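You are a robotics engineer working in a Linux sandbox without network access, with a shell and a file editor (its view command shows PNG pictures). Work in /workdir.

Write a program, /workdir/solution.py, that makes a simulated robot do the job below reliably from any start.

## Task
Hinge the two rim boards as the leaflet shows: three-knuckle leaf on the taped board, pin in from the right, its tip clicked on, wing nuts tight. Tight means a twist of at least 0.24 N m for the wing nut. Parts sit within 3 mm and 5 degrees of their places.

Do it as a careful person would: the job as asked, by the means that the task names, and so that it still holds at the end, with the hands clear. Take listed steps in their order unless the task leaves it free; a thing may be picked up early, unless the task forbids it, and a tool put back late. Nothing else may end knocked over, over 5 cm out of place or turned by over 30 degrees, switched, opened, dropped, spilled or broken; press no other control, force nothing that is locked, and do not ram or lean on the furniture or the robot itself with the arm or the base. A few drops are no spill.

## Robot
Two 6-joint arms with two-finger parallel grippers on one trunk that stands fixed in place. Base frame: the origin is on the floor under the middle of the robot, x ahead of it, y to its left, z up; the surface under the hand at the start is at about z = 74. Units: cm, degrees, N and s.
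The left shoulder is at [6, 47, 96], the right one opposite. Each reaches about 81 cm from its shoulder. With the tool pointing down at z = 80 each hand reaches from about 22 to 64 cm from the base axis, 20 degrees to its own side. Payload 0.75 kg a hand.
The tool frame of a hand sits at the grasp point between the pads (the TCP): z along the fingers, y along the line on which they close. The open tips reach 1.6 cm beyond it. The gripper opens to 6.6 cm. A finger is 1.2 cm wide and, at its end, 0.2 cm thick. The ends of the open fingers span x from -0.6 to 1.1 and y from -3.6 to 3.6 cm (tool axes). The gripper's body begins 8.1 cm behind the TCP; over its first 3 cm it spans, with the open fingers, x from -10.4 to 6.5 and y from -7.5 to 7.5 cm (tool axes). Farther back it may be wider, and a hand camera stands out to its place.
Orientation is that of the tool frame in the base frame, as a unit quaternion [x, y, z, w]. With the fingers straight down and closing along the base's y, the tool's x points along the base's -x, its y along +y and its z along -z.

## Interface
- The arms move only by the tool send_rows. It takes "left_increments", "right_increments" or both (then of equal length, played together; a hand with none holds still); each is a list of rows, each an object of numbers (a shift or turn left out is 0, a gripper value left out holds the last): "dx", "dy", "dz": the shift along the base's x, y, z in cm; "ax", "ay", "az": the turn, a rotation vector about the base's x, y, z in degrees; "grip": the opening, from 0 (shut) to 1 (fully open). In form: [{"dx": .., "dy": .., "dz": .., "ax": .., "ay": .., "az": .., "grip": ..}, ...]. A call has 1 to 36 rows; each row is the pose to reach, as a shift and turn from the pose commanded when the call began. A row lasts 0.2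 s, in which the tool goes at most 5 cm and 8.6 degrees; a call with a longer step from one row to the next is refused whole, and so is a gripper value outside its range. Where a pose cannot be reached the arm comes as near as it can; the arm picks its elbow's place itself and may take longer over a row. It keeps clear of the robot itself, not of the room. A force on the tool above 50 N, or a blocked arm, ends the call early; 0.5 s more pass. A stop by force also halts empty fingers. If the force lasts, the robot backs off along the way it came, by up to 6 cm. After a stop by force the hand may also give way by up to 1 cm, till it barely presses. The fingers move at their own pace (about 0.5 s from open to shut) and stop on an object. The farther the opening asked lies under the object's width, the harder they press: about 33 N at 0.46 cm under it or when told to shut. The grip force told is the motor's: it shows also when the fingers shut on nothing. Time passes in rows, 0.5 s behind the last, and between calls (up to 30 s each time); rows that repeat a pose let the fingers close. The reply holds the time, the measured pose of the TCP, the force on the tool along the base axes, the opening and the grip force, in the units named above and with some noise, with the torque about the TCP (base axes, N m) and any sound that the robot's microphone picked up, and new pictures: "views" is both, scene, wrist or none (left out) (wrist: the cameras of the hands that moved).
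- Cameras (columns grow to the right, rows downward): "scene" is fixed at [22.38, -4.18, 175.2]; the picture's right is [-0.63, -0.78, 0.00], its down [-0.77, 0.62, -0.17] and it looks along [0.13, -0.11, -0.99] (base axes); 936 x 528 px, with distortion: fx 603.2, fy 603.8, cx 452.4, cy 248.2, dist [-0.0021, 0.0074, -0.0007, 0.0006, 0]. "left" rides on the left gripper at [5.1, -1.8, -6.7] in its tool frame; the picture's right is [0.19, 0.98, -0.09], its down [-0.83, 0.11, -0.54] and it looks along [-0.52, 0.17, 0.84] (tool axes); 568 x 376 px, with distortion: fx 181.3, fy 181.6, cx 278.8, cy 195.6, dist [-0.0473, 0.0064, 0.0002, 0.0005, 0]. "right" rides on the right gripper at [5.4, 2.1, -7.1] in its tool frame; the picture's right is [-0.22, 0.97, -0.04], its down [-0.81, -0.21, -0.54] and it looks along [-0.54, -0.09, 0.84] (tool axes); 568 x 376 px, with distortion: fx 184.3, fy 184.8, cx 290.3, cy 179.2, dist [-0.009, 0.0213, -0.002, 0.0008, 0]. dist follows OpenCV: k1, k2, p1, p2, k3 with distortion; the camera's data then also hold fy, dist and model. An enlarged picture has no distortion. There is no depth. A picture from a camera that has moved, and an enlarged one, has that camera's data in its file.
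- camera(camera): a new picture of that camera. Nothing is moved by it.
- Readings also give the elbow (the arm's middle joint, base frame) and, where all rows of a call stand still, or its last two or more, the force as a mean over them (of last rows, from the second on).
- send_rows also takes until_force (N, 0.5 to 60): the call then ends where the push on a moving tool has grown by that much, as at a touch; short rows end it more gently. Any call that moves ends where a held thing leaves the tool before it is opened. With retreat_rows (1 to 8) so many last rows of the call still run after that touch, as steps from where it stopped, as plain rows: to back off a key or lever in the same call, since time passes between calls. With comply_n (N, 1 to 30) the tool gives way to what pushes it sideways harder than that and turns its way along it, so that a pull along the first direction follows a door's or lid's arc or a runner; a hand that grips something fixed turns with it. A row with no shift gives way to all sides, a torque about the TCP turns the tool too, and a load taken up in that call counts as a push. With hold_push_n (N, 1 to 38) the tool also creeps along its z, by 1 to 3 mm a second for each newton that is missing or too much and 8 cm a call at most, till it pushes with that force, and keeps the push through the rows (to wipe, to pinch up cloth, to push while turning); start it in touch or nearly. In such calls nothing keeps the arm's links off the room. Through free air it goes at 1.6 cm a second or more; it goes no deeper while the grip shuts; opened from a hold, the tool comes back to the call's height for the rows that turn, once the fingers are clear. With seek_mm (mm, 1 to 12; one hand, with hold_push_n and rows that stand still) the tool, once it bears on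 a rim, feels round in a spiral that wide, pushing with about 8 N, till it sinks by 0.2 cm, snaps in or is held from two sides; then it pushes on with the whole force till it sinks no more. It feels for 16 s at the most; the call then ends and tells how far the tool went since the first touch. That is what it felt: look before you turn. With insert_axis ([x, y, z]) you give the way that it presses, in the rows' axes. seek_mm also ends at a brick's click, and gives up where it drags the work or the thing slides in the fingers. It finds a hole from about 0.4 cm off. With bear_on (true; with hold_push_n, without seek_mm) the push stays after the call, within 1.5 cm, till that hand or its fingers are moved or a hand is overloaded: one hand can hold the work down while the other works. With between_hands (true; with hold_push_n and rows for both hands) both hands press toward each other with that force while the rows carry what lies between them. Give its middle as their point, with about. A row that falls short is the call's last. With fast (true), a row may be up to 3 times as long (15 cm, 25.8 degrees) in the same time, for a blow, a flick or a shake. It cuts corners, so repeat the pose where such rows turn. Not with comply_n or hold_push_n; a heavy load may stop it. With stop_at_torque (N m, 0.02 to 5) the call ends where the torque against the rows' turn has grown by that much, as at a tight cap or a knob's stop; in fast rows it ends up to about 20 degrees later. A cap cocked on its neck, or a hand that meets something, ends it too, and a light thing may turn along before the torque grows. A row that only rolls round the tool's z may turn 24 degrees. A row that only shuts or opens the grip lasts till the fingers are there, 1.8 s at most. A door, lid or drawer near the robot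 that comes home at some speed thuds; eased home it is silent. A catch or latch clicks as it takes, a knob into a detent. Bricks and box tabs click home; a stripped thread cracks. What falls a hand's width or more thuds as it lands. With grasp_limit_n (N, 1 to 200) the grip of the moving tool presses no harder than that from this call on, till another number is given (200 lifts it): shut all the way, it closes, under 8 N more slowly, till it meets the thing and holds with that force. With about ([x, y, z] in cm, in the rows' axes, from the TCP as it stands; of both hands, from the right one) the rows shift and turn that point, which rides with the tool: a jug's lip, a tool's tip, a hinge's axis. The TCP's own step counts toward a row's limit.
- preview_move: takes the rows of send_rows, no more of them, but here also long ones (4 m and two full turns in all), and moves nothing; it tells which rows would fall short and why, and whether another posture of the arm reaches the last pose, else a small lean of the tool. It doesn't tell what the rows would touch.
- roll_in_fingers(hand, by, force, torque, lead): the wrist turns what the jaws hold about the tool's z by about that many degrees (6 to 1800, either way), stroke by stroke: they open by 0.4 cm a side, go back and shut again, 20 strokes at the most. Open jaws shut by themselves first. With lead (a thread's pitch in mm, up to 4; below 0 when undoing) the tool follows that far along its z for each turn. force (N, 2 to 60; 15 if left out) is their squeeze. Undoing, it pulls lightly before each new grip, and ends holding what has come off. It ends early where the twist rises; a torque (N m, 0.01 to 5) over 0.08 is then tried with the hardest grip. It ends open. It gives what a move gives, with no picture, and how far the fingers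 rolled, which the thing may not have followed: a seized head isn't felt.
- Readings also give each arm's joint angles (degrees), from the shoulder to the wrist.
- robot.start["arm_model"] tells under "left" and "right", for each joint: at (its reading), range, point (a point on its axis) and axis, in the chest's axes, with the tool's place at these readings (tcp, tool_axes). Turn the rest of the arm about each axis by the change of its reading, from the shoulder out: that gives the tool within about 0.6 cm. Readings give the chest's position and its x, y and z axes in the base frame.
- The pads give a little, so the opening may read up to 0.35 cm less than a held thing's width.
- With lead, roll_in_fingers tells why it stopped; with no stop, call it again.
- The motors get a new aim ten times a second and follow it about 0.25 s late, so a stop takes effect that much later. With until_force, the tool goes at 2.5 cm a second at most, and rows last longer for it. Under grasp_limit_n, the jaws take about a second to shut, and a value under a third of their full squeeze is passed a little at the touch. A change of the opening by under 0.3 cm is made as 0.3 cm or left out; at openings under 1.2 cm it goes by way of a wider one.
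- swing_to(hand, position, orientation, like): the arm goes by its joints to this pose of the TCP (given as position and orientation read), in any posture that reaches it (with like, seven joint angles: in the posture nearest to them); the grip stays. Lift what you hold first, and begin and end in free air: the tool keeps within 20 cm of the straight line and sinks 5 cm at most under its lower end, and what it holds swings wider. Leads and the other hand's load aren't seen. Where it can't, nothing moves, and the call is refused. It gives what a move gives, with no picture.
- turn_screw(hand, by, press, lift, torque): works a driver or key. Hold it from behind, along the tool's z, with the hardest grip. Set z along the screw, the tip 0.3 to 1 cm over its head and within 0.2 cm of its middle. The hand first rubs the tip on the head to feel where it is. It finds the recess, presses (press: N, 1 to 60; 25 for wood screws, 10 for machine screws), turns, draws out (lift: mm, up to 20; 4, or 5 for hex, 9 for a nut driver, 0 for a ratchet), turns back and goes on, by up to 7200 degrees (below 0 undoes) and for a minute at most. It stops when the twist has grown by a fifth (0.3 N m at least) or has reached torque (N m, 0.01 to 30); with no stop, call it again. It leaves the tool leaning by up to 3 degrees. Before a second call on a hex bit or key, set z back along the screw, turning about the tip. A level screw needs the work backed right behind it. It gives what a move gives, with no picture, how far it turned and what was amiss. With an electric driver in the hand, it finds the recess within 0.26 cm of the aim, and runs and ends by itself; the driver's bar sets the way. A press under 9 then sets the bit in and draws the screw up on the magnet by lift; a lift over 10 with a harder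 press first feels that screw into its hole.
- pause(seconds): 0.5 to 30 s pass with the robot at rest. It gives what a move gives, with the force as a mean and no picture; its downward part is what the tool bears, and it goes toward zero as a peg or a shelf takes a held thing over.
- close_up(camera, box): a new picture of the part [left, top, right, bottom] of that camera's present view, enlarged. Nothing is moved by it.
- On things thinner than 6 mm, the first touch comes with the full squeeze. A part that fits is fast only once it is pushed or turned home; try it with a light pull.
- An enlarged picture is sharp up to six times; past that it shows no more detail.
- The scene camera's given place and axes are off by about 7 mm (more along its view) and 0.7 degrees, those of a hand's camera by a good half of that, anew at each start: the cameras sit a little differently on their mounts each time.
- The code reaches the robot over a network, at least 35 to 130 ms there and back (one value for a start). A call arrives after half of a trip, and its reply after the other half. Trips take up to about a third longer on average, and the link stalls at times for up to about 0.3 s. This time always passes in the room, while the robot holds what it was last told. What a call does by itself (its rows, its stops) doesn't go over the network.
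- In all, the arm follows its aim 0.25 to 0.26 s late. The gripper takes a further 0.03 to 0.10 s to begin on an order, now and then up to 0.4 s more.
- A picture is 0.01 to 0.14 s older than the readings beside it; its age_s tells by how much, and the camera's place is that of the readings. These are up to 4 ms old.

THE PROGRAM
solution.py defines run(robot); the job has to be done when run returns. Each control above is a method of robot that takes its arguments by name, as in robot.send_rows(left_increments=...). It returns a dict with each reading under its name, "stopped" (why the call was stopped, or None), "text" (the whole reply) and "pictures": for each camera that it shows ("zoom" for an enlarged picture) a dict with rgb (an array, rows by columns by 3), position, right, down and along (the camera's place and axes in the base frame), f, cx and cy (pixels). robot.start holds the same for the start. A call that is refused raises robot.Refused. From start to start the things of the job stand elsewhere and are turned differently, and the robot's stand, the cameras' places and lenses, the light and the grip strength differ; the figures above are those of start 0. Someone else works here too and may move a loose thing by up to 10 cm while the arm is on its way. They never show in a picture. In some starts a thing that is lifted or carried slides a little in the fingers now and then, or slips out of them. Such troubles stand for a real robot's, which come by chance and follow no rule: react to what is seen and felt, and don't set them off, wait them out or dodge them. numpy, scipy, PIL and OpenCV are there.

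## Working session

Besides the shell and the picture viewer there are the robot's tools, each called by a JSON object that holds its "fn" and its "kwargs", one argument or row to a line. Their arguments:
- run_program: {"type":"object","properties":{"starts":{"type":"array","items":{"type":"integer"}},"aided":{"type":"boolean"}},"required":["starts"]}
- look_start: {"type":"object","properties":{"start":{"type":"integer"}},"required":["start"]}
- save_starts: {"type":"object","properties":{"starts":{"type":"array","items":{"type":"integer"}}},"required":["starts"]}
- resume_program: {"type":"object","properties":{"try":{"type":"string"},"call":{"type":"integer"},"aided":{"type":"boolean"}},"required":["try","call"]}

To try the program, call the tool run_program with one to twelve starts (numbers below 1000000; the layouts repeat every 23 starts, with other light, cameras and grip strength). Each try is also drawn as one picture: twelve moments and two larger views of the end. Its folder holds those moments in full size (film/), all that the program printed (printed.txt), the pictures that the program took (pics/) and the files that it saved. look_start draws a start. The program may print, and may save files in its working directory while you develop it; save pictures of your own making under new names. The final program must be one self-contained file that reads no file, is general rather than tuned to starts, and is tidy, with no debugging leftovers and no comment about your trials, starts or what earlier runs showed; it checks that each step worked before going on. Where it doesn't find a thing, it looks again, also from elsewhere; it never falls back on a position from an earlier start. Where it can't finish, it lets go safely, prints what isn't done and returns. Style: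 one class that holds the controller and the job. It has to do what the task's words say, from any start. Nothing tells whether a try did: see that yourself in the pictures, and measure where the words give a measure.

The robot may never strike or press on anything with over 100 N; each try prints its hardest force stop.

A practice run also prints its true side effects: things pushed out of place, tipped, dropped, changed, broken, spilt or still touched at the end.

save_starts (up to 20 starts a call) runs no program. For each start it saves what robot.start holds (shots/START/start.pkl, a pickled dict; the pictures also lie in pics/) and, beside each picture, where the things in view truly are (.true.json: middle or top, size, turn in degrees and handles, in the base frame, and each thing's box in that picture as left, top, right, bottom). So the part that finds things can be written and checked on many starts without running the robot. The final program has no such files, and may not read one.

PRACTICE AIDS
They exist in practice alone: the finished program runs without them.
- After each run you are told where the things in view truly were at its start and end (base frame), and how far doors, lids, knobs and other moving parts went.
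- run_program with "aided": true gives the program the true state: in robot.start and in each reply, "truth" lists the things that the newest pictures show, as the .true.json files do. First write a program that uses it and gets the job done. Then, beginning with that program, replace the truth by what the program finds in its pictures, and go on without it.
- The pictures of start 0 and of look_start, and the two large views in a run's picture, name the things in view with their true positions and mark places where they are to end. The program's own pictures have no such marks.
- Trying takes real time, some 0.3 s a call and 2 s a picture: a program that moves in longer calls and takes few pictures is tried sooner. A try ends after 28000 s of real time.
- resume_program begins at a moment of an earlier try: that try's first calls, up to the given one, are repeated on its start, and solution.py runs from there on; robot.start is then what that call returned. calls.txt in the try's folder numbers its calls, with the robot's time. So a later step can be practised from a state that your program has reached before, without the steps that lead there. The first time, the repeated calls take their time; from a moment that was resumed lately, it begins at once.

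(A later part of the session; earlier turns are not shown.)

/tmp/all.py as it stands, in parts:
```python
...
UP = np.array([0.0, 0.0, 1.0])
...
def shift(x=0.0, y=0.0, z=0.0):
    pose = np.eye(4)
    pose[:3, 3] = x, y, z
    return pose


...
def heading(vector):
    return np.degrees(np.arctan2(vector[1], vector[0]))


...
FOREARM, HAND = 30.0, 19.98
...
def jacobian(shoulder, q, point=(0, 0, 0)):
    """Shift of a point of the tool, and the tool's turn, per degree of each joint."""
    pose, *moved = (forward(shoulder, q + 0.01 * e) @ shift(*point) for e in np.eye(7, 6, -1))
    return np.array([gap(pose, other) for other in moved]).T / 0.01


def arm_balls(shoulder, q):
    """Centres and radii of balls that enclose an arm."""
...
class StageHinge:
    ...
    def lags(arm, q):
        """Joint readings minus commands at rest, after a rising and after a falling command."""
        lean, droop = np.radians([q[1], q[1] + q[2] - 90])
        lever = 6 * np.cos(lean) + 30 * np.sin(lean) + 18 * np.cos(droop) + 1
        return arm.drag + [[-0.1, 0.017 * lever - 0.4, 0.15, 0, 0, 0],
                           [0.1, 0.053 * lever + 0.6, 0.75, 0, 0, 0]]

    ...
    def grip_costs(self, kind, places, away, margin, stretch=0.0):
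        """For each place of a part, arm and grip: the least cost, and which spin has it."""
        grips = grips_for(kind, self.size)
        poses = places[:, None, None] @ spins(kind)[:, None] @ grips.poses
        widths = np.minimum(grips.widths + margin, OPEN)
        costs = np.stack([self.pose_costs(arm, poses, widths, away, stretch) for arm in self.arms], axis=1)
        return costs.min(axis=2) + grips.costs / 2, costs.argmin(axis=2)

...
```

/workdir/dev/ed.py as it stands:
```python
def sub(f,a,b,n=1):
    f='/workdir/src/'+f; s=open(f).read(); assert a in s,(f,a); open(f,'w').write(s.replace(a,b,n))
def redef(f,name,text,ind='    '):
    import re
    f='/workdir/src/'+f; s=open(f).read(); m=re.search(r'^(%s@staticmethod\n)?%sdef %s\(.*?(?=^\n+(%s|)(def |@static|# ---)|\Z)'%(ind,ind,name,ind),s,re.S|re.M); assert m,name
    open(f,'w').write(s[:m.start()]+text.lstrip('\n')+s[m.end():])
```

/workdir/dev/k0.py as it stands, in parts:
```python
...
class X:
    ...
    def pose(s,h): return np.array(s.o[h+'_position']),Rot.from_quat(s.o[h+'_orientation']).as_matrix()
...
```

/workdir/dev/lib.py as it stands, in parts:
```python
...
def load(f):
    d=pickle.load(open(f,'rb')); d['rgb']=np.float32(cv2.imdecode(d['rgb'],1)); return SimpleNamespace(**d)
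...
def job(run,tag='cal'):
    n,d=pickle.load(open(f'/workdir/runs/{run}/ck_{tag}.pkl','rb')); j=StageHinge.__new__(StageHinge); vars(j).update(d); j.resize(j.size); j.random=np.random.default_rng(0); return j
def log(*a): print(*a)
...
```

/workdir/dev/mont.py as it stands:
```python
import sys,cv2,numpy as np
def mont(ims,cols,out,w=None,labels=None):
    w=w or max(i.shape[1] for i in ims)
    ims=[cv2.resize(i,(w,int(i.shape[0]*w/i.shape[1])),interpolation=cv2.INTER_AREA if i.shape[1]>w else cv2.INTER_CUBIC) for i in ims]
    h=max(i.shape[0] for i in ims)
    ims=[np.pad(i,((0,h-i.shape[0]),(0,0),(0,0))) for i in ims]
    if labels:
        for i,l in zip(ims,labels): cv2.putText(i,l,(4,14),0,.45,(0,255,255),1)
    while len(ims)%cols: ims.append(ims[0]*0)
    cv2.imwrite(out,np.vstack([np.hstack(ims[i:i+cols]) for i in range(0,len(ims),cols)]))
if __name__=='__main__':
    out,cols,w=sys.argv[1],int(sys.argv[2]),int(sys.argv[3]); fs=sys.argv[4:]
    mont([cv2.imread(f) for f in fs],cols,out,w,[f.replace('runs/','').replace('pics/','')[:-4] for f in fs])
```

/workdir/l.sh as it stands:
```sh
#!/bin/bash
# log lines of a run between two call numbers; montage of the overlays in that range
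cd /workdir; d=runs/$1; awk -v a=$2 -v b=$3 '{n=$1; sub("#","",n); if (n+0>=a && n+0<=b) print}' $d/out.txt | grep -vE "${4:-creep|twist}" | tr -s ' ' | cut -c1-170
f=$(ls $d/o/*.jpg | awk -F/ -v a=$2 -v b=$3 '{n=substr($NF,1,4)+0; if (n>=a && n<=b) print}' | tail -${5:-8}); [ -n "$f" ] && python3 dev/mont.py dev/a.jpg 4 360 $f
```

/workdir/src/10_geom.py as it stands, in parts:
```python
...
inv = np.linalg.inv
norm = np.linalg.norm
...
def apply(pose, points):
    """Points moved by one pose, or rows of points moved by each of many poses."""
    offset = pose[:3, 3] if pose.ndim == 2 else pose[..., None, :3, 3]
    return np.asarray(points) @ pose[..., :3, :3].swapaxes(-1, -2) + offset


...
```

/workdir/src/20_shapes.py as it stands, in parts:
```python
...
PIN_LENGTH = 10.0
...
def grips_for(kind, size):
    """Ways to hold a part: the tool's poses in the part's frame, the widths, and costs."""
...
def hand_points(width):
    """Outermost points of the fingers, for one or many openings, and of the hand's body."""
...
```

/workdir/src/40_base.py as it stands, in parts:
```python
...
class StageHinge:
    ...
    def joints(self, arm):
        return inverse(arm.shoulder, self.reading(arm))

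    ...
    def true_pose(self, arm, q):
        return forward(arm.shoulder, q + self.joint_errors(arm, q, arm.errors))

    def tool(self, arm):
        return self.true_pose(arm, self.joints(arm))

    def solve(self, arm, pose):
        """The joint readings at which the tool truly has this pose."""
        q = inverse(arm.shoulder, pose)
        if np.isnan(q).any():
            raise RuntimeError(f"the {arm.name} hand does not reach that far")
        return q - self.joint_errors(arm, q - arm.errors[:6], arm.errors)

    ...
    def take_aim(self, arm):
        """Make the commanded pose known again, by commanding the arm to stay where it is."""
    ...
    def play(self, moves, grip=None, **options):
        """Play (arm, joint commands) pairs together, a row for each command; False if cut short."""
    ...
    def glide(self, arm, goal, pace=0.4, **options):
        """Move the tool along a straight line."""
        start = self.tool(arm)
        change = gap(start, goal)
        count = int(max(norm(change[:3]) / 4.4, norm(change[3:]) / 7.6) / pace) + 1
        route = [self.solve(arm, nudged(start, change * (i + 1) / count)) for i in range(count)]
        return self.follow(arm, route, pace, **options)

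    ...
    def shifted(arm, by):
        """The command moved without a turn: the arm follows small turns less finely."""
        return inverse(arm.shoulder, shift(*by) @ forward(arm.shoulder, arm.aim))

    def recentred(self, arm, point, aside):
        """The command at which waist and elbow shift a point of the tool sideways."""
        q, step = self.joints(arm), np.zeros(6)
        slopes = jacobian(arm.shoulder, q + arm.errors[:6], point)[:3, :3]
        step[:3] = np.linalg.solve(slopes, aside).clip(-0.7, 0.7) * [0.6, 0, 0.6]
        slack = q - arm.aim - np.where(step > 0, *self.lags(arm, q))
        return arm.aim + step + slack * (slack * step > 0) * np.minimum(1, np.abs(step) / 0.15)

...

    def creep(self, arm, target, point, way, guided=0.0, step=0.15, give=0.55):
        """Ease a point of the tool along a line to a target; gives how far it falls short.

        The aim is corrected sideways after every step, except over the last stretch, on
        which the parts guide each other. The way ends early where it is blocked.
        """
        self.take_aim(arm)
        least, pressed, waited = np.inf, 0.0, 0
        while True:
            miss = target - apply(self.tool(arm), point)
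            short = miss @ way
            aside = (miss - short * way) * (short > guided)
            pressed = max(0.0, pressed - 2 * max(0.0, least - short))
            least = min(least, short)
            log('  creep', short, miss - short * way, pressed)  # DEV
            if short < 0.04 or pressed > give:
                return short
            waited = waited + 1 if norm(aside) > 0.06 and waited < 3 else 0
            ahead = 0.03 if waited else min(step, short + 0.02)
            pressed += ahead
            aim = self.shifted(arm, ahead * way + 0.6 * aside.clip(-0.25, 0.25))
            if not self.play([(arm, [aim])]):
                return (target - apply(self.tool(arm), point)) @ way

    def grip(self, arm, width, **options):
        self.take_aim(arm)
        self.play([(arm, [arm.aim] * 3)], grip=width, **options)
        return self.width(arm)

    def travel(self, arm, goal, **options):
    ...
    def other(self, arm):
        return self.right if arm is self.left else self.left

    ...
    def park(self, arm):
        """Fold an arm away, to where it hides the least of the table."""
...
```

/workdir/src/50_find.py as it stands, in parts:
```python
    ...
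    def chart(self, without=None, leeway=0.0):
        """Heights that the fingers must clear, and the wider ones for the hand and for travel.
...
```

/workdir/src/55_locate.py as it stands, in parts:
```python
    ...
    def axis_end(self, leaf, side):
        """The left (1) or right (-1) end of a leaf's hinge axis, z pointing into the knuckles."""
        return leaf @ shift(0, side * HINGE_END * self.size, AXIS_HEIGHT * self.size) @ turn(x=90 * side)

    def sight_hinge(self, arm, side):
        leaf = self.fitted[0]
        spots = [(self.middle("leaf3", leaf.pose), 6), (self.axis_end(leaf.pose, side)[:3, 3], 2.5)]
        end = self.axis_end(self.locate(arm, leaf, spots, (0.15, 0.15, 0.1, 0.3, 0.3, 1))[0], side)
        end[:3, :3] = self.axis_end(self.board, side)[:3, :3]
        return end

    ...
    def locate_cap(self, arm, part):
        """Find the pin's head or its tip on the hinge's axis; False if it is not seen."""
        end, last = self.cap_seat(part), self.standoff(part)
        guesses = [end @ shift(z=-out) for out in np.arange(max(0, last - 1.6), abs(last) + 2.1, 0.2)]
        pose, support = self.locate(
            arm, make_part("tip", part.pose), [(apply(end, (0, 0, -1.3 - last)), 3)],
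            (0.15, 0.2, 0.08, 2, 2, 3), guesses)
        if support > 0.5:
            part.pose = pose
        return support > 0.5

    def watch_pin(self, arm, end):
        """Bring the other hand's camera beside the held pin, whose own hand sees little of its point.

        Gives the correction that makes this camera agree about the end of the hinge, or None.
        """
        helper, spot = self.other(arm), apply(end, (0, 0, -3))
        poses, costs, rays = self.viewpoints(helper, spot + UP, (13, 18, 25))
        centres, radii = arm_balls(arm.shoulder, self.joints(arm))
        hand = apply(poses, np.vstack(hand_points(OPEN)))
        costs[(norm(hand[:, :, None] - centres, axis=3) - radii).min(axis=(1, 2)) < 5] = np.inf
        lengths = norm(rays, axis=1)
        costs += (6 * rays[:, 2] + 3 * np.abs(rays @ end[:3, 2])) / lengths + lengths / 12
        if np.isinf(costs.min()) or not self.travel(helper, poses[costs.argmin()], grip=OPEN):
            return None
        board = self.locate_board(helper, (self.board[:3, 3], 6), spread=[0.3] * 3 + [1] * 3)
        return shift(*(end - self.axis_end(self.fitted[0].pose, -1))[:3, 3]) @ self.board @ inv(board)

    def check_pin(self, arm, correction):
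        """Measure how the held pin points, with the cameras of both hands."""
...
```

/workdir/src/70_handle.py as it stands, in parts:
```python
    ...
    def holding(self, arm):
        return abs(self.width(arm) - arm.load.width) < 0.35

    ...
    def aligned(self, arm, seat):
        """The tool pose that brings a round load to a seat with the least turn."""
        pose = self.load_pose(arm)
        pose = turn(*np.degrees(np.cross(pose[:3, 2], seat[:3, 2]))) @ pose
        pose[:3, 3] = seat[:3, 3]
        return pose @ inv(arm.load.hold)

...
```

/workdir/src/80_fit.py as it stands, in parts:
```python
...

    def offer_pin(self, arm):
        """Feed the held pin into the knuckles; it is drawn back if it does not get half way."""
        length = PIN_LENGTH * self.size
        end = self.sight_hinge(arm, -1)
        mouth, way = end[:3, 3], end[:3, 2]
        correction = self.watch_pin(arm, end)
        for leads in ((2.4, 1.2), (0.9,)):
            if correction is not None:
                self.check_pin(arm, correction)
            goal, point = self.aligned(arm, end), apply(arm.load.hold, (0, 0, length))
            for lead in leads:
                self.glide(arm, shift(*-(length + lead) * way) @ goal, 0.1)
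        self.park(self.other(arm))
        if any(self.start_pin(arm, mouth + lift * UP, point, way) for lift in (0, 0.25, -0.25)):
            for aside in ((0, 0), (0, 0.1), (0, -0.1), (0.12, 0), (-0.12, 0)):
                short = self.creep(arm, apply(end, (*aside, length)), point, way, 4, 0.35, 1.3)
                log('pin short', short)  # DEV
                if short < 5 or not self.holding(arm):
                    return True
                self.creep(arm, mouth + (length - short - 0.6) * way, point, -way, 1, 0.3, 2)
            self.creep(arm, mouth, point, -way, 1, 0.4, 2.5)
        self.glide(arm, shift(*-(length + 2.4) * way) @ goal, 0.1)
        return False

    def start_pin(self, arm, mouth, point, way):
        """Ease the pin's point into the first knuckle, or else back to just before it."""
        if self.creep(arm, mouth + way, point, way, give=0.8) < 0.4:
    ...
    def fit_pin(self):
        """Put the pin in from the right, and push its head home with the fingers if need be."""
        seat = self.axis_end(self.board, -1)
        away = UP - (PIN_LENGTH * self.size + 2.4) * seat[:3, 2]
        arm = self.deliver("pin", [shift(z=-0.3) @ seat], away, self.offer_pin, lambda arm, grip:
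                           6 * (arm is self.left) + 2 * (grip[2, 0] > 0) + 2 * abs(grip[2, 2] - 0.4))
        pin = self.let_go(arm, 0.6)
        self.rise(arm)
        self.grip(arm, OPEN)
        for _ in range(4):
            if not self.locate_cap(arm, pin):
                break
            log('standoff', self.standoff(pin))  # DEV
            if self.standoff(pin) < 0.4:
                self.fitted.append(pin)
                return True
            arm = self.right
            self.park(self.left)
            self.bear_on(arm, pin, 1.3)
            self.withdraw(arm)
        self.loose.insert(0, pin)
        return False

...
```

```bash
cd /workdir; for d in runs/045* runs/049* runs/054*; do awk -v d=$d '/plan pin/{p=$4" "$5; n++} /pick blocked/{b++} /locate leaf3/{l=$NF} /pin check/{c=c" "$4} /pin short/{print d, n, p, "leaf", l, "chk", c; c=""}' $d/out.txt; done | sed 's/runs.//' | paste - -; echo; for d in runs/049* runs/054*; do awk -v d=$d '/plan /{k=$3} /pick blocked/{b[k]++} /LOST AT/{l[k]++} END{s=""; for (k in b) s=s" B:"k"="b[k]; for (k in l) s=s" L:"k"="l[k]; if (s) print d, s}' $d/out.txt; done; ./l.sh 054_start153 194 213 xxx 3
```

```text
045_start119 1 5.859 right leaf 0.0 chk  0.711 0.735	045_start120 1 1.542 right leaf 0.923 chk  0.754 0.697
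045_start120 2 1.566 right leaf 0.955 chk  0.792 0.752	045_start122 1 3.321 right leaf 0.891 chk  0.732 0.765
045_start123 1 1.505 right leaf 0.929 chk  0.739 0.788	045_start127 1 1.318 right leaf 0.937 chk  0.733 0.683
045_start135 1 1.465 right leaf 0.907 chk  0.597 0.616	049_start139 1 1.199 right leaf 0.908 chk  0.675 0.737
049_start140 1 2.131 right leaf 0.871 chk  0.932 0.83	049_start144 1 1.28 right leaf 0.909 chk  0.715 0.703
049_start145 2 2.9 right leaf 0.866 chk  0.833 0.757	049_start147 1 3.643 right leaf 0.854 chk  0.722 0.745
049_start148 1 2.043 right leaf 0.902 chk  0.673 0.699	049_start151 1 1.552 right leaf 0.943 chk  0.797 0.869
049_start156 3 1.425 right leaf 0.887 chk  0.792 0.786	054_start152 1 1.882 right leaf 0.939 chk  0.841 0.831
054_start153 10 12.512 left leaf 0.198 chk  0.507 0.499	054_start153 12 14.74 left leaf 0.0 chk  0.749 0.72
054_start154 1 1.532 right leaf 0.854 chk  0.718 0.746	054_start155 1 1.304 right leaf 0.912 chk  0.566 0.579
054_start157 1 1.734 right leaf 0.852 chk  0.754 0.775	054_start159 1 1.602 right leaf 0.912 chk  0.735 0.625
054_start160 1 1.599 right leaf 0.919 chk  0.748 0.742	054_start163 1 2.137 right leaf 0.904 chk  0.787 0.81
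054_start167 1 1.29 right leaf 0.891 chk  0.757 0.701	054_start174 1 1.347 right leaf 0.926 chk  0.767 0.752

runs/049_start144  B:leaf2=5
runs/049_start147  L:nut=1
runs/049_start151  L:nut=10 L:leaf2=1
runs/054_start153  B:nut=1 B:pin=8
runs/054_start154  L:tip=28
runs/054_start160  B:tip=12 L:nut=1
runs/054_start167  B:tip=2 B:leaf2=1
#194 sight pin 0.805 [ 0.01 -0.1 0.4 4.22 -1.37 1.26] h 1.159 [-1. -0. 0.04] 1.0
#194 plan pin 11.53 left 1.51 34.433 None
#196 sight pin 0.953 [ 0.04 0.14 -0.07 -0.43 0.11 -0.1 ] h 1.089 [-1. -0. 0.03] 1.0
#198 creep sink 1.09 [-0.18 0.09] 0.0 [-0.2 -0.08 0.83]
#199 creep sink 1.091 [-0.22 0.2 ] 0.3 [-0.2 -0.42 0.86]
#200 creep sink 1.061 [-0.2 0.17] 0.243 [-0.07 -0.4 -0.41]
#201 creep sink 1.071 [-0.21 0.17] 0.243 [ 0.04 -0.41 -0.63]
#202 creep sink 1.073 [-0.2 0.15] 0.243 [ 0.1 -0.45 -0.75]
#203 creep sink 1.042 [-0.14 0.07] 0.205 [ 0.14 -0.52 -0.89]
#204 creep sink 1.051 [-0.14 0.07] 0.505 [ 0.18 -0.98 -0.83]
#205 creep sink 1.052 [-0.15 0.15] 0.805 [ 0.15 -1.39 -0.77]
#206 creep sink 1.053 [-0.12 0.27] 1.105 [ 0.1 -1.75 -0.74]
#207 creep sink 1.044 [-0.09 0.31] 1.105 [-0.12 -1.71 -0.87]
#208 creep sink 1.043 [-0.13 0.24] 1.105 [-0.15 -1.72 -1.18]
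#209 creep sink 1.044 [-0.16 0.05] 1.105 [-0.09 -1.9 -1.14]
#210 creep sink 1.035 [-0.16 0.05] 1.39 [-0.11 -2.4 -0.93]
#210 NOTE pick blocked
#213 sight pin 0.876 [-0.17 -0.05 -0.16 -2.64 0.81 0.18] h 0.928 [-1. -0. -0.01] 1.0
#213 plan pin 12.127 left 1.51 37.497 None
```

```bash
cd /workdir; d=runs/054_start153/o; python3 dev/mont.py dev/a.jpg 4 400 $d/0194* $d/0196* $d/0398* $d/0411*; ls runs/054_start153/ runs/054_start153/film | head -40 | tr '\n' ' '
```

```text
runs/054_start153/: calls.txt ck_s0.pkl ck_s1.pkl ck_s2.pkl ck_s3.pkl ck_s4.pkl ck_s5.pkl ck_s6.pkl ck_s7.pkl ck_s8.pkl ck_s9.pkl film film.png lags.txt o out.txt pics printed.txt solution.py v  runs/054_start153/film: 00_0s.png 01_60s.png 02_121s.png 03_236s.png 04_412s.png 05_653s.png 06_1000s.png 07_1238s.png 08_1529s.png 09_1880s.png 10_2319s.png 11_2708s.png 
```

View /workdir/dev/a.jpg

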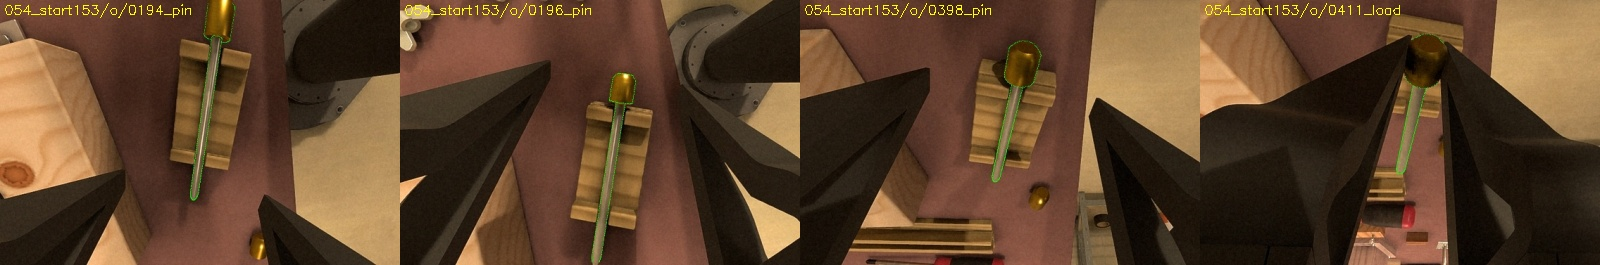

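```bash
cd /workdir; cat dev/lib.py | head -40; cat > /tmp/t.py <<'E'
import sys; sys.path.insert(0,'/workdir/dev')
from lib import *
j=job('054_start153','s2')
p=[p for p in j.loose if p.kind=='pin'][0]; print(p.pose[:3,3],p.pose[:3,2],j.board[:3,3],heading(j.board[:,0]),j.table)
g=grips_for('pin',j.size); seat=j.axis_end(j.board,-1); away=UP-(PIN_LENGTH*j.size+2.4)*seat[:3,2]
j.chart(p,0)
here=j.grip_costs('pin',p.pose[None],3*UP,0.7)[0][0]
fin=j.grip_costs('pin',np.array([shift(z=-0.3)@seat]),away,0.4)[0][0]
for i in range(0,len(g.poses),2): print(g.poses[i][2,[0,2]].round(2),here[:,i].round(1),fin[:,i].round(1),end=' | ' if i%4==0 else '\n')
E
python3 /tmp/t.py
```

```text
import glob,pickle,sys,time
open('/tmp/all.py','w').write(''.join(open(_f).read() for _f in sorted(glob.glob('/workdir/src/*.py')))); exec(compile(open('/tmp/all.py').read(),'/tmp/all.py','exec'))
from mont import mont
np.set_printoptions(precision=2,suppress=True,linewidth=200)
def draw(view,items,gain=1.3,n=500):
    im=np.clip(view.rgb[:,:,::-1]*gain,0,255).astype('u1').copy()
    for sh,T in items:
        p,_=outline(view,sh,T,n)
        for u in project(view,apply(T,p)): im[int(round(u[1])),int(round(u[0]))]=(0,255,0)
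    return im
def zooms(run): 
    L=pickle.load(open(f'/workdir/runs/{run}/log.pkl','rb')); return L[0],[o for o in L if 'zoom' in o.get('pictures',{})]
def scale(s): return np.diag([s,s,s,1.])
def reading(o,h):
    T=np.eye(4); T[:3,3]=o[h+'_position']; T[:3,:3]=Rotation.from_quat(o[h+'_orientation']).as_matrix(); return T
def fit_shape(bodies,th0,sth,items,spread,reaches):
    """bodies(th)->(list of vertex arrays, marks); items (view, place(x), idx, count)"""
    n=len(th0); sp=np.r_[sth,spread]; x=np.zeros(len(sp))
    for reach in reaches:
        th=th0+x[:n]*sth; b,m=bodies(th); sh=make_shape(1,b,m); allv=lambda t:np.vstack(sum(map(list,bodies(t)),[]))
        Vx=allv(th); dV=np.array([(allv(th+1e-3*sth*e)-Vx)/1e-3 for e in np.eye(n)])
        E=[];k=0
        for bb in b:
            s=ConvexHull(bb).simplices+k; E+=[s[:,:2],s[:,1:],s[:,::2]]; k+=len(bb)
        for mm in m: E.append(np.c_[np.arange(len(mm)-1),np.arange(1,len(mm))]+k); k+=len(mm)
        E=np.unique(np.sort(np.vstack(E)),axis=0); A=Vx[E[:,0]]; D=Vx[E[:,1]]-A
        Js,Os,Ss=[],[],[]
        for v,place,idx,count in items:
            xs=x[n:]*spread; T=place(xs); P,N=outline(v,sh,T,count)
            if len(P)<3: continue
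            t=np.clip(((P[:,None]-A)*D).sum(2)/(D*D).sum(1),0,1); e=norm(P[:,None]-A-t[...,None]*D,axis=2).argmin(1); t=t[np.arange(len(P)),e][:,None]
            px=project(v,apply(T,P)); J=np.zeros((len(P),len(x)))
            for j in range(n): J[:,j]=((project(v,apply(T,P+1e-3*(dV[j][E[e,0]]*(1-t)+dV[j][E[e,1]]*t)))-px)*N).sum(1)/1e-3
            for j in idx:
                y=xs.copy(); y[j]+=1e-3*spread[j]; J[:,n+j]=((project(v,apply(place(y),P))-px)*N).sum(1)/1e-3
            o,s=edges_across(v,px,N,int(reach)+3); Js.append(J);Os.append(o);Ss.append(s)
        J,O,S=map(np.vstack,(Js,Os,Ss)); r=np.arange(len(J)); step=0*x
        for w in reach*np.array([.7,.5,.4,.33]):
            vo=S/(1+((O-(J@step)[:,None])/w)**2)**2; b=vo.argmax(1); W=vo[r,b]/(1+.3*reach)**2
            H=J.T@(W[:,None]*J)+np.eye(len(x)); step=np.linalg.solve(H,J.T@(W*O[r,b])-x)
[31.13  5.69 74.86] [ 0.31  0.95 -0.03] [50.42 13.19 77.91] 4.916317458132246 74.10521778983379
[ 0.77 -0.64] [1.1 inf] [inf inf] | [-0.77 -0.64] [inf inf] [inf inf]
[ 0.82 -0.57] [0.9 inf] [inf inf] | [-0.82 -0.57] [inf inf] [inf inf]
[ 0.87 -0.5 ] [0.8 inf] [inf inf] | [-0.87 -0.5 ] [inf inf] [inf inf]
[ 0.91 -0.42] [0.7 inf] [inf inf] | [-0.91 -0.42] [1.4 inf] [inf inf]
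[ 0.94 -0.34] [0.5 inf] [inf inf] | [-0.94 -0.34] [0.7 inf] [inf inf]
[ 0.97 -0.26] [0.5 inf] [inf inf] | [-0.97 -0.26] [0.5 inf] [inf inf]
[ 0.98 -0.17] [0.4 inf] [inf inf] | [-0.98 -0.17] [0.4 inf] [inf inf]
[ 1.   -0.09] [0.4 inf] [inf inf] | [-1.   -0.09] [0.4 inf] [inf inf]
[ 1. -0.] [0.4 inf] [inf inf] | [-1. -0.] [0.4 2. ] [inf inf]
[1.   0.09] [0.4 1.1] [inf inf] | [-1.    0.09] [0.5 1. ] [inf inf]
[0.98 0.17] [0.5 0.8] [inf inf] | [-0.98  0.17] [0.5 0.8] [inf inf]
[0.97 0.26] [0.6 0.8] [inf inf] | [-0.97  0.26] [0.7 0.7] [inf inf]
[0.94 0.34] [0.8 0.7] [inf inf] | [-0.94  0.34] [0.9 0.8] [inf inf]
[0.91 0.42] [1.1 1.4] [inf inf] | [-0.91  0.42] [1.2 0.9] [inf inf]
[0.87 0.5 ] [1.9 1.5] [inf inf] | [-0.87  0.5 ] [2.  1.7] [inf inf]
[0.82 0.57] [inf inf] [inf inf] | [-0.82  0.57] [inf inf] [inf inf]
[0.77 0.64] [inf inf] [inf inf] | [-0.77  0.64] [inf inf] [inf inf]
[0.71 0.71] [inf inf] [inf inf] | [-0.71  0.71] [inf inf] [inf inf]
```

```bash
cd /workdir; cat > /tmp/t.py <<'E'
import numpy as np
np.set_printoptions(precision=2,suppress=True,linewidth=200)
for r,a,b in (('054_start152',209,228),('054_start174',248,263)):
    L=np.loadtxt(f'/workdir/runs/{r}/lags.txt'); L=L[(L[:,1]==-1)&(L[:,0]>=a-6)&(L[:,0]<=b)]
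    print(r,L[0,8:14])
    for p,l in zip(L,L[1:]): print(int(l[0]),'lag',' '.join('%5.2f'%v for v in (l[8:14]-l[2:8])),' dq',' '.join('%5.2f'%v for v in (l[8:14]-p[8:14])))
E
python3 /tmp/t.py
```

```text
054_start152 [ 28.63  45.42  72.19  28.24  50.67 -79.66]
207 lag -0.24  1.63 -0.08 -0.52  0.70  0.20  dq  0.04 -0.03 -0.01 -0.06 -0.14  0.05
208 lag -0.24  1.74 -0.55 -0.52  0.69  0.19  dq  0.10  0.00  0.04  0.15 -0.41 -0.17
209 lag -0.10  1.82 -0.31 -0.73  0.46  0.42  dq  0.23 -0.02  0.75 -0.06 -0.63  0.07
210 lag -0.26  1.84 -0.21 -0.51  0.51 -0.04  dq  0.01  0.03 -0.06  0.12  0.12 -0.20
211 lag -0.10  1.83 -0.05 -0.48  0.32  0.03  dq  0.18 -0.02  0.04 -0.03 -0.09  0.17
212 lag -0.10  1.75  0.22 -0.40  0.16 -0.10  dq  0.00  0.00  0.00  0.00  0.00  0.00
213 lag -0.13  1.72  0.40 -0.30  0.16 -0.04  dq -0.03  0.04 -0.09  0.01  0.17  0.18
214 lag -0.07  1.51  0.50 -0.39  0.08  0.08  dq  0.19 -0.05 -0.33 -0.23  0.10  0.42
215 lag -0.10  1.40  0.58 -0.39  0.11  0.05  dq -0.01  0.00  0.02  0.01 -0.01 -0.02
216 lag -0.12  1.32  0.60 -0.42  0.18  0.08  dq  0.00  0.02 -0.05 -0.02  0.03  0.03
217 lag -0.14  1.26  0.32 -0.28  0.22 -0.03  dq  0.01  0.04 -0.33  0.15 -0.02 -0.11
218 lag -0.16  1.08  0.33 -0.35  0.39 -0.03  dq  0.17 -0.07  0.12 -0.03 -0.10  0.07
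219 lag -0.13  0.94  0.25 -0.54  0.53  0.11  dq  0.07 -0.00 -0.04 -0.12 -0.04  0.05
220 lag -0.14  0.82  0.16 -0.56  0.65  0.10  dq  0.03  0.02 -0.06  0.04 -0.05 -0.08
221 lag -0.17  0.64  0.16 -0.58  0.55  0.18  dq  0.01 -0.04  0.06  0.06 -0.29 -0.01
222 lag -0.17  0.64 -0.06 -0.71  0.58  0.29  dq  0.18  0.13 -0.14 -0.08 -0.22  0.18
223 lag -0.24  0.60 -0.24 -0.72  0.58  0.20  dq  0.01 -0.05  0.14  0.10 -0.32 -0.23
224 lag -0.32  0.64 -0.58 -0.88  0.71  0.30  dq  0.01  0.01  0.06 -0.02 -0.21 -0.04
225 lag -0.16  0.71 -0.42 -0.59  0.54  0.38  dq  0.26 -0.02  0.65  0.44 -0.57 -0.09
226 lag -0.12  0.57 -0.17 -0.53  0.45  0.17  dq  0.18  0.09 -0.02  0.01 -0.10 -0.02
227 lag -0.09  0.37  0.20 -0.48  0.26  0.27  dq  0.02 -0.01  0.06 -0.00 -0.09  0.16
228 lag -0.08  0.32  0.48 -0.37  0.20  0.24  dq  0.01  0.11  0.01  0.06  0.04  0.04
054_start174 [ 35.4   33.38  99.07  14.99  30.49 -59.9 ]
245 lag -0.06  0.48  0.48 -0.21  0.06 -0.03  dq  1.14  1.11 -2.37 -1.06  0.92  2.06
249 lag -0.19  1.28  0.59  0.09  0.16 -0.48  dq  0.16 -0.00 -0.39  0.18  0.05 -0.02
251 lag -0.28  1.18  0.43  0.04  0.42 -0.48  dq  0.02  0.00 -0.03 -0.02  0.03  0.04
252 lag -0.23  1.05  0.38 -0.05  0.22 -0.45  dq  0.16 -0.03  0.09 -0.05 -0.46  0.08
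253 lag -0.09  0.98  0.12 -0.20  0.42 -0.16  dq  0.24  0.04 -0.12 -0.11 -0.07  0.33
254 lag -0.20  0.70  0.29 -0.17  0.55 -0.26  dq  0.07  0.01 -0.02 -0.05 -0.01  0.11
255 lag -0.14  0.53  0.28 -0.22  0.60 -0.15  dq  0.10  0.02 -0.00  0.00 -0.14  0.09
256 lag -0.07  0.31  0.35 -0.38  0.49 -0.04  dq  0.10 -0.02  0.05 -0.11 -0.30  0.08
257 lag -0.15  0.28  0.33 -0.08  0.47 -0.35  dq -0.04  0.17 -0.03  0.35 -0.20 -0.34
258 lag -0.14  0.12  0.55 -0.06  0.40 -0.37  dq  0.17  0.15  0.00 -0.04 -0.18  0.18
259 lag -0.15  0.15  0.68 -0.05  0.37 -0.40  dq -0.00  0.20  0.03  0.04 -0.11 -0.06
260 lag -0.12  0.27  0.76 -0.03  0.26 -0.40  dq  0.02  0.17 -0.05 -0.02 -0.02  0.02
261 lag -0.08  0.39  0.72 -0.03  0.18 -0.38  dq  0.02  0.07 -0.22 -0.07  0.14  0.10
262 lag -0.15  0.40  0.77 -0.16 -0.14 -0.05  dq  0.04  0.09 -0.32 -0.32 -0.06  0.63
263 lag -0.13  0.49  0.65  0.04 -0.09 -0.18  dq  0.14 -0.02  0.02  0.13  0.00  0.03
```

```bash
cd /workdir; for d in runs/045* runs/049* runs/054*; do grep -v 174 <<<$d >/dev/null && grep "locate tip" $d/out.txt | awk -v d=$d '$NF<0.75{print d,$0}'; done | tr -s ' ' | cut -c6-120 | head -30; cat runs/045*/out.txt runs/049*/out.txt runs/054*/out.txt | grep -c "locate tip"; grep "locate tip" runs/054_start174/out.txt | tr -s ' ' | head -8
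```

```text
045_start119 #294 locate tip [-0. 0.06 0.01 4.29 0.46 1.88] 0.624
045_start120 #362 locate tip [ -0.51 -0.01 -0.53 2.99 -71.55 0.67] 0.42
045_start127 #697 locate tip [ 0.41 -0.21 -0.43 -7.65 -68.86 3.17] 0.318
049_start144 #1412 locate tip [-0. 0.18 -0.02 -1.55 1.1 7.29] 0.494
049_start144 #1413 locate tip [-0.01 0.18 -0. -1.53 1.12 6.88] 0.478
049_start144 #1804 locate tip [ 0.27 0.32 -0.01 0.33 -0.22 -0.28] 0.341
049_start144 #1805 locate tip [ 0.3 0.3 -0. 0.77 -0.55 -1.23] 0.363
049_start144 #1879 locate tip [ -0.04 0.08 -0.11 -50.85 -64.6 -1.69] 0.373
049_start144 #2235 locate tip [-0.47 -0.64 0. 0. 0. 0. ] 0.0
049_start144 #2236 locate tip [-0.47 -0.64 0. 0. 0. 0. ] 0.0
049_start147 #458 locate tip [ 0.11 -0.41 -0.06 0.56 -0.2 1.07] 0.71
054_start153 #544 locate tip [ -0.05 -0.14 -0.5 6.68 -60.36 -2.22] 0.487
331
#368 locate tip [ -0.44 -0.06 -0.36 -12.99 -69.95 -4.63] 0.501
#393 locate tip [-0.13 0.11 -0.02 0.44 -0.03 5.8 ] 0.449
#550 locate tip [ 0.18 0.3 -0.06 -14.62 -95.34 0.6 ] 0.982
#553 locate tip [ 0.01 -0.02 -0.04 0.1 0.26 0.39] 0.991
#581 locate tip [ 0.04 -0.23 -0.01 0.27 -0.05 -1.55] 0.473
#673 locate tip [-0.1 0.03 -0.07 -0.14 0.08 0.19] 0.993
#674 locate tip [-0.11 -0.11 0.02 -0.16 0.04 -0.24] 0.446
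#675 locate tip [ 0. 0. -0.01 -0.16 0.12 0.09] 0.994
```

```bash
cd /workdir; ./l.sh 054_start160 440 500 "creep|twist" 4 | cut -c1-200 | head -40
```

```text
#442 locate tip [ -0.04 -0.11 0.05 5.94 -71.26 -0.27] 0.886
#442 standoff 0.204
#442 CHECKPOINT s3 t 783.9 real 1097
#444 sight tip 0.993 [ 0.04 -0.1 0.07 -0.16 -0.15 -0.01] h 0.067 [ 0. 0. -1.] 1.0
#444 plan tip 5.083 left 1.485 50.198 None
#448 sight tip 0.928 [-0.16 0.05 0. 0.48 0.32 0.02] h 0.022 [-0. -0. -1.] 1.0
 #461 ["left hand out of reach, approached as far as the arm can: row 1 (row 1: the arm would meet the robot's body; short by 0.4 cm and 0.0 degrees)"]
#461 NOTE pick blocked
#466 sight tip 0.967 [ 0.08 -0.13 0.19 -0.2 -0.32 0.01] h 0.197 [ 0. -0. -1.] 1.0
#466 plan tip 4.005 left 1.485 49.931 None
#469 sight tip 0.92 [-0.08 0.17 -0.03 0.12 0.25 0.04] h 0.027 [-0. -0. -1.] 1.0
 #471 ['stopped in row 7 (left hand): the force on the tool passed its limit at 53 N (the readings are from after the stop); the commanded pose is now the measured one']
#471 NOTE pick blocked
#476 sight tip 0.974 [ 0.08 -0.14 0.17 0.11 -0.13 -0.03] h 0.178 [-0. -0.01 -1. ] 1.0
#476 plan tip 4.262 left 1.485 49.674 None
#479 sight tip 0.954 [-0.07 0.14 -0.03 -0.03 0.21 0.02] h 0.03 [-0. -0. -1.] 1.0
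 #481 ['stopped in row 8 (left hand): the force on the tool passed its limit at 52 N (the readings are from after the stop); the commanded pose is now the measured one']
#481 NOTE pick blocked
#486 sight tip 0.975 [ 0.04 -0.11 0.15 0.17 -0.05 0. ] h 0.166 [-0. -0.01 -1. ] 1.0
#486 plan tip 5.509 left 1.485 49.498 None
#489 sight tip 0.927 [-0.06 0.12 -0.03 -0.24 -0.09 0.03] h 0.023 [-0. -0. -1.] 1.0
 #491 ['stopped in row 5 (left hand): the force on the tool passed its limit at 61 N (the readings are from after the stop); the commanded pose is now the measured one']
#491 NOTE pick blocked
#495 sight tip 0.969 [ 0.06 -0.09 0.16 0.06 -0.03 0.03] h 0.169 [-0. -0.01 -1. ] 1.0
#495 plan tip 6.587 left 1.485 49.702 None
#498 sight tip 0.923 [-0.07 0.12 -0.02 -0.18 0.13 -0.01] h 0.029 [-0. -0. -1.] 1.0
 #500 ['stopped in row 7 (left hand): the force on the tool passed its limit at 59 N (the readings are from after the stop); the commanded pose is now the measured one']
#500 NOTE pick blocked
```

```bash
cd /workdir; cat > /tmp/e.py <<'E'
import sys; sys.path.insert(0,'/workdir/dev')
from ed import *
redef('40_base.py','recentred','''
    def taken_up(self, arm, step):
        """The command moved on by a step of the joints, and by their slack in that direction."""
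        q = self.joints(arm)
        slack = q - arm.aim - np.where(step > 0, *self.lags(arm, q))
        return arm.aim + step + slack * (slack * step > 0) * np.minimum(1, np.abs(step) / 0.15)

    def recentred(self, arm, point, aside):
        """The command at which waist and elbow shift a point of the tool sideways."""
        slopes = jacobian(arm.shoulder, self.joints(arm) + arm.errors[:6], point)[:3, :3]
        step = np.linalg.solve(slopes, aside).clip(-0.7, 0.7) * [0.6, 0, 0.6]
        return self.taken_up(arm, np.r_[step, 0, 0, 0])
''')
redef('40_base.py','creep','''
    def creep(self, arm, target, point, way, guided=0.0, step=0.15, give=0.55):
        """Ease a point of the tool along a line to a target; gives how far it falls short.

        The aim is corrected sideways after every step, except over the last stretch, on
        which the parts guide each other. The way ends early where it is blocked.
        """
        self.take_aim(arm)
        least, pressed, waited = np.inf, 0.0, 0
        for moves in count():
            miss = target - apply(self.tool(arm), point)
            short = miss @ way
            aside = (miss - short * way) * (short > guided)
            pressed = max(0.0, pressed - 2 * max(0.0, least - short))
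            least = min(least, short)
            log('  creep', short, miss - short * way, pressed, (self.joints(arm) - arm.aim)[1])  # DEV
            if short < 0.04 or pressed > give:
                return short
            patience = 8 if norm(aside) > 0.2 else 3 * (norm(aside) > 0.06)
            waited = waited + 1 if waited < patience else 0
            ahead = 0.03 if waited else min(step, short + 0.02)
            pressed += ahead
            if moves:
                aim = self.shifted(arm, ahead * way + 0.6 * aside.clip(-0.25, 0.25))
            else:
                aim = self.taken_up(arm, self.shifted(arm, min(0.12, short) * way) - arm.aim)
            if not self.play([(arm, [aim])]):
                return (target - apply(self.tool(arm), point)) @ way
''')
redef('40_base.py','shaded','''
    def shaded(self, arm, q, points, eye=None):
        """Which points an arm in this posture hides from an eye, or else from the scene camera."""
        eye = self.scene_pose[:3, 3] if eye is None else eye
        centres, radii = arm_balls(arm.shoulder, q)
        along = (points - eye) @ (centres - eye).T / norm(points - eye, axis=-1, keepdims=True)
        return ((along > 0) & (norm(centres - eye, axis=1) ** 2 - along ** 2 < radii ** 2)).any(-1)
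''')
sub('55_locate.py','''/ lengths + lengths / 12
''','''/ lengths + lengths / 12
        costs += 2 * self.shaded(arm, self.joints(arm), spot + rays, spot)
        costs += self.random.uniform(0, 0.3, len(costs))
''')
sub('55_locate.py','''        if support > 0.5:
            part.pose = pose
        return support > 0.5
''','''        seen = support > 0.55 and norm((inv(end) @ pose)[:2, 3]) < 0.5
        if seen:
            part.pose = pose
        return seen
''')
redef('80_fit.py','offer_pin','''
    def offer_pin(self, arm):
        """Feed the held pin into the knuckles; it is drawn back if it does not get half way."""
        length = PIN_LENGTH * self.size
        end = self.sight_hinge(arm, -1)
        mouth, way = end[:3, 3], end[:3, 2]
        correction = self.watch_pin(arm, end)
        for leads in ((2.4, 1.2), (0.9,)):
            if correction is not None:
                self.check_pin(arm, correction)
            goal, point = self.aligned(arm, end), apply(arm.load.hold, (0, 0, length))
            for lead in leads:
                self.glide(arm, shift(*-(length + lead) * way) @ goal, 0.1)
        self.park(self.other(arm))
        self.creep(arm, mouth + way, point, way, give=0.8)
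        if norm(apply(self.tool(arm), point) - mouth - way) < 0.4:
            for aside in ((0, 0), (0, 0.1), (0, -0.1), (0.12, 0), (-0.12, 0)):
                short = self.creep(arm, apply(end, (*aside, length)), point, way, 4, 0.35, 1.3)
                log('pin short', short)  # DEV
                if short < 5 or not self.holding(arm):
                    return True
                self.creep(arm, mouth + (length - short - 0.6) * way, point, -way, 1, 0.3, 2)
            self.creep(arm, mouth, point, -way, 1, 0.4, 2.5)
        self.glide(arm, shift(*-(length + 2.4) * way) @ goal, 0.1)
        return False
''')
import re
f='/workdir/src/80_fit.py'; s=open(f).read(); s=re.sub(r'    def start_pin\(.*?\n\n','',s,flags=re.S); open(f,'w').write(s)
E
python3 /tmp/e.py; head -22 src/10_geom.py; grep -n "count" src/*.py | cut -c1-110 | head -30
cat > /tmp/t.py <<'E'
import sys; sys.path.insert(0,'/workdir/dev')
from lib import *
j=job('054_start160','s3'); a=j.left
L=np.loadtxt('/workdir/runs/054_start160/lags.txt'); L=L[L[:,1]==1]
for n in (460,470,480,490,499):
    l=L[L[:,0]<=n][-1]; q=l[8:14]; T=j.true_pose(a,q); print(n,q.round(),T[:3,3],'z',T[:3,2],'x',T[:3,0],'wrist',apply(T,(0,0,-HAND)), 'low', apply(T,hand_points(2)[1])[apply(T,hand_points(2)[1])[:,0].argsort()[:2]].ravel())
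E
python3 /tmp/t.py
```

```text
"""Fit a loose-pin stage hinge to two boards: leaves, pin, tip and four wing nuts.

Lengths are in cm, angles in degrees, poses are 4x4 matrices. The parts are found by
fitting the outlines of their models to the edges in the pictures.
"""
from itertools import product
from types import SimpleNamespace

import cv2
import numpy as np
from scipy.optimize import least_squares
from scipy.spatial import ConvexHull
from scipy.spatial.transform import Rotation

# ---------------------------------------------------------------- poses

HANDS = ("left", "right")
UP = np.array([0.0, 0.0, 1.0])
inv = np.linalg.inv
norm = np.linalg.norm


src/20_shapes.py:20:# Each kind of part, how many there are, and the least score at which one counts as seen.
src/20_shapes.py:23:MOST_LAG = 6.9  # degrees by which a joint may trail its command without counting as block
src/20_shapes.py:25:# Twists in N m, well above the 0.24 asked for, since the readings include friction. A nut
src/20_shapes.py:118:    """A thing that has been seen; unseen counts how often a hand about to take it missed
src/30_vision.py:36:def outline(view, shape, pose, count=300, whole=False):
src/30_vision.py:54:    places = np.interp((np.arange(count) + 0.5) / count * run[-1], run, np.arange(len(run)
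src/30_vision.py:72:    """Relative colour steps, with changes of hue counted above those that shadows make.""
src/30_vision.py:99:    items are (view, shape, place, count), where place(parameters) is the shape's pose in
src/30_vision.py:109:        for index, (view, shape, place, count) in enumerate(items):
src/30_vision.py:110:            points, normals = outline(view, shape, place(x * spread), count)
src/40_base.py:152:        count = int(max(norm(change[:3]) / 4.4, norm(change[3:]) / 7.6) / pace) + 1
src/40_base.py:153:        route = [self.solve(arm, nudged(start, change * (i + 1) / count)) for i in range(co
src/40_base.py:208:        for moves in count():
src/40_base.py:297:    def refit(views, shape, pose, spread, reaches=(16, 10, 6, 4, 3, 3), count=300):
src/40_base.py:299:        items = [(view, shape, lambda x, back=inv(view.pose): back @ nudged(pose, x), count
src/50_find.py:89:        missing = {kind: count - sum(part.kind == kind for part in self.loose + self.fitted)
src/50_find.py:90:                   for kind, (count, _) in KIT.items()}
src/50_find.py:114:        Whatever is not bare table counts as clutter, the taller the farther behind the boa
src/55_locate.py:16:            items = [(view, shape, lambda x, back=inv(view.pose): back @ nudged(guess, x),
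src/55_locate.py:17:                     for view, count in shots]
460 [ -53.   34.  118. -139.   29.  162.] [32.31  3.58 79.08] z [ 0.23 -0.77 -0.6 ] x [-0.15  0.58 -0.8 ] wrist [27.8  18.9  91.08] low [22.82  9.52 81.41 23.7   6.03 86.2 ]
470 [ -53.   33.  117. -135.   26.  157.] [32.72  3.85 79.1 ] z [ 0.22 -0.74 -0.64] x [-0.17  0.61 -0.77] wrist [28.29 18.63 91.79] low [23.22  9.61 81.82 24.21  5.93 86.46]
480 [ -53.   33.  117. -133.   25.  156.] [32.5   3.98 79.1 ] z [ 0.21 -0.74 -0.64] x [-0.17  0.62 -0.77] wrist [28.25 18.7  91.93] low [23.06  9.79 81.93 24.05  6.07 86.53]
490 [ -53.   33.  118. -133.   25.  155.] [32.67  4.24 78.95] z [ 0.22 -0.73 -0.65] x [-0.18  0.62 -0.76] wrist [28.35 18.83 91.9 ] low [23.17  9.89 81.92 24.21 18.73 87.57]
499 [ -53.   33.  117. -135.   25.  156.] [32.78  3.98 79.1 ] z [ 0.23 -0.73 -0.64] x [-0.18  0.62 -0.77] wrist [28.28 18.62 91.93] low [23.24  9.62 81.93 24.19 18.49 87.55]
```

```bash
cd /workdir; cat > /tmp/e.py <<'E'
import sys; sys.path.insert(0,'/workdir/dev')
from ed import *
sub('40_base.py','''        least, pressed, waited = np.inf, 0.0, 0
        for moves in count():
''','''        least, pressed, waited, begun = np.inf, 0.0, 0, False
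        while True:
''')
sub('40_base.py','''            if moves:
''','''            if begun:
''')
sub('40_base.py','''min(0.12, short) * way) - arm.aim)
''','''min(0.12, short) * way) - arm.aim)
                begun = True
''')
sub('80_fit.py','6 * (arm is self.left) + 2 *','40 * (arm is self.left) + 2 *')
E
python3 /tmp/e.py; ./l.sh 054_start160 449 461 xxx 1 | cut -c1-90; ./l.sh 054_start160 501 600 "creep|sight|NOTE" 1 | cut -c1-110; cat > /tmp/t.py <<'E'
import sys; sys.path.insert(0,'/workdir/dev')
from lib import *
j=job('054_start160','s3'); print(j.table,j.board[:3,3],heading(j.board[:,0]),[(p.kind,p.pose[:3,3]) for p in j.loose])
E
python3 /tmp/t.py; d=runs/054_start160; ls $d/film; python3 dev/mont.py dev/a.jpg 3 520 $d/o/0444* $d/o/0448* $d/film/06*
```

```text
#450 creep sink 3.264 [-1.14 0.39] 0.0 [ 0.87 -2.72 0.9 ]
#451 creep sink 3.276 [-1.09 0.39] 0.0 [ 1.24 -2.73 -0.36]
#452 creep sink 3.27 [-1.02 0.41] 0.0 [ 1.63 -2.65 -0.59]
#453 creep sink 3.279 [-1.04 0.42] 0.0 [ 1.94 -2.64 -0.97]
#454 creep sink 3.292 [-0.98 0.42] 0.0 [ 2.33 -2.66 -1.34]
#455 creep sink 3.298 [-0.95 0.4 ] 0.0 [ 2.43 -2.7 -1.46]
#456 creep sink 3.3 [-0.9 0.42] 0.0 [ 2.82 -2.69 -1.92]
#457 creep sink 3.312 [-0.89 0.41] 0.0 [ 3.17 -2.69 -2.31]
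#458 creep sink 3.303 [-0.83 0.39] 0.0 [ 3.4 -2.69 -2.55]
#459 creep sink 3.304 [-0.74 0.39] 0.0 [ 3.62 -2.72 -2.83]
#460 creep sink 3.304 [-0.69 0.37] 0.0 [ 3.86 -2.77 -3.2 ]
 #461 ["left hand out of reach, approached as far as the arm can: row 1 (row 1: the arm wo
#461 NOTE pick blocked
#505 plan tip 6.542 left 1.485 39.81 None
 #509 ['stopped in row 4 (left hand): the force on the tool passed its limit at 69 N (the readings are from af
#513 plan tip 4.016 left 1.485 49.65 None
 #518 ['stopped in row 8 (left hand): the force on the tool passed its limit at 53 N (the readings are from af
#522 plan tip 7.576 left 1.485 40.559 None
 #526 ['stopped in row 5 (left hand): the force on the tool passed its limit at 63 N (the readings are from af
#530 plan tip 6.287 left 1.485 39.873 None
 #534 ['stopped in row 5 (left hand): the force on the tool passed its limit at 68 N (the readings are from af
#538 plan tip 6.158 left 1.485 49.896 None
 #543 ['stopped in row 5 (left hand): the force on the tool passed its limit at 64 N (the readings are from af
#547 plan tip 7.68 left 1.485 49.647 None
 #552 ['stopped in row 7 (left hand): the force on the tool passed its limit at 60 N (the readings are from af
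#557 plan tip 4.306 left 1.485 49.473 None
 #562 ['stopped in row 7 (left hand): the force on the tool passed its limit at 54 N (the readings are from af
#567 plan tip 9.68 left 1.485 30.153 (array([29.4 , -2.3 , 74.35]), 110, 41)
#580 at grip [ 0.08 0. 0.04 -0.1 0.25 0.3 ]
#583 load tip 1.4 0.962 [ 0.06 -0.01 -0.05 0.03 -0.89 0.31]
#587 at drop [-0.02 0.09 0.02 1.59 -0.23 -0.38]
#592 plan tip 5.798 left 1.485 44.427 None
#597 plan tip 2.948 left 1.485 22.871 None
73.6530697235147 [45.56 -2.14 77.39] 4.662843471537247 [('nut', array([ 46.06, -12.24,  74.29])), ('nut', array([ 40.75, -19.05,  74.29])), ('nut', array([ 47.61, -16.84,  74.29])), ('nut', array([33.87, -8.54, 74.29])), ('tip', array([32.02,  3.08, 73.65]))]
00_0s.png
01_61s.png
02_164s.png
03_300s.png
04_472s.png
05_909s.png
06_1159s.png
07_1589s.png
08_1961s.png
09_2414s.png
10_3302s.png
11_3598s.png
```

```bash
cd /workdir; d=runs/054_start160; python3 dev/mont.py dev/a.jpg 3 560 $d/o/0448* $d/film/05* $d/film/00*
```

```text
(no output)
```

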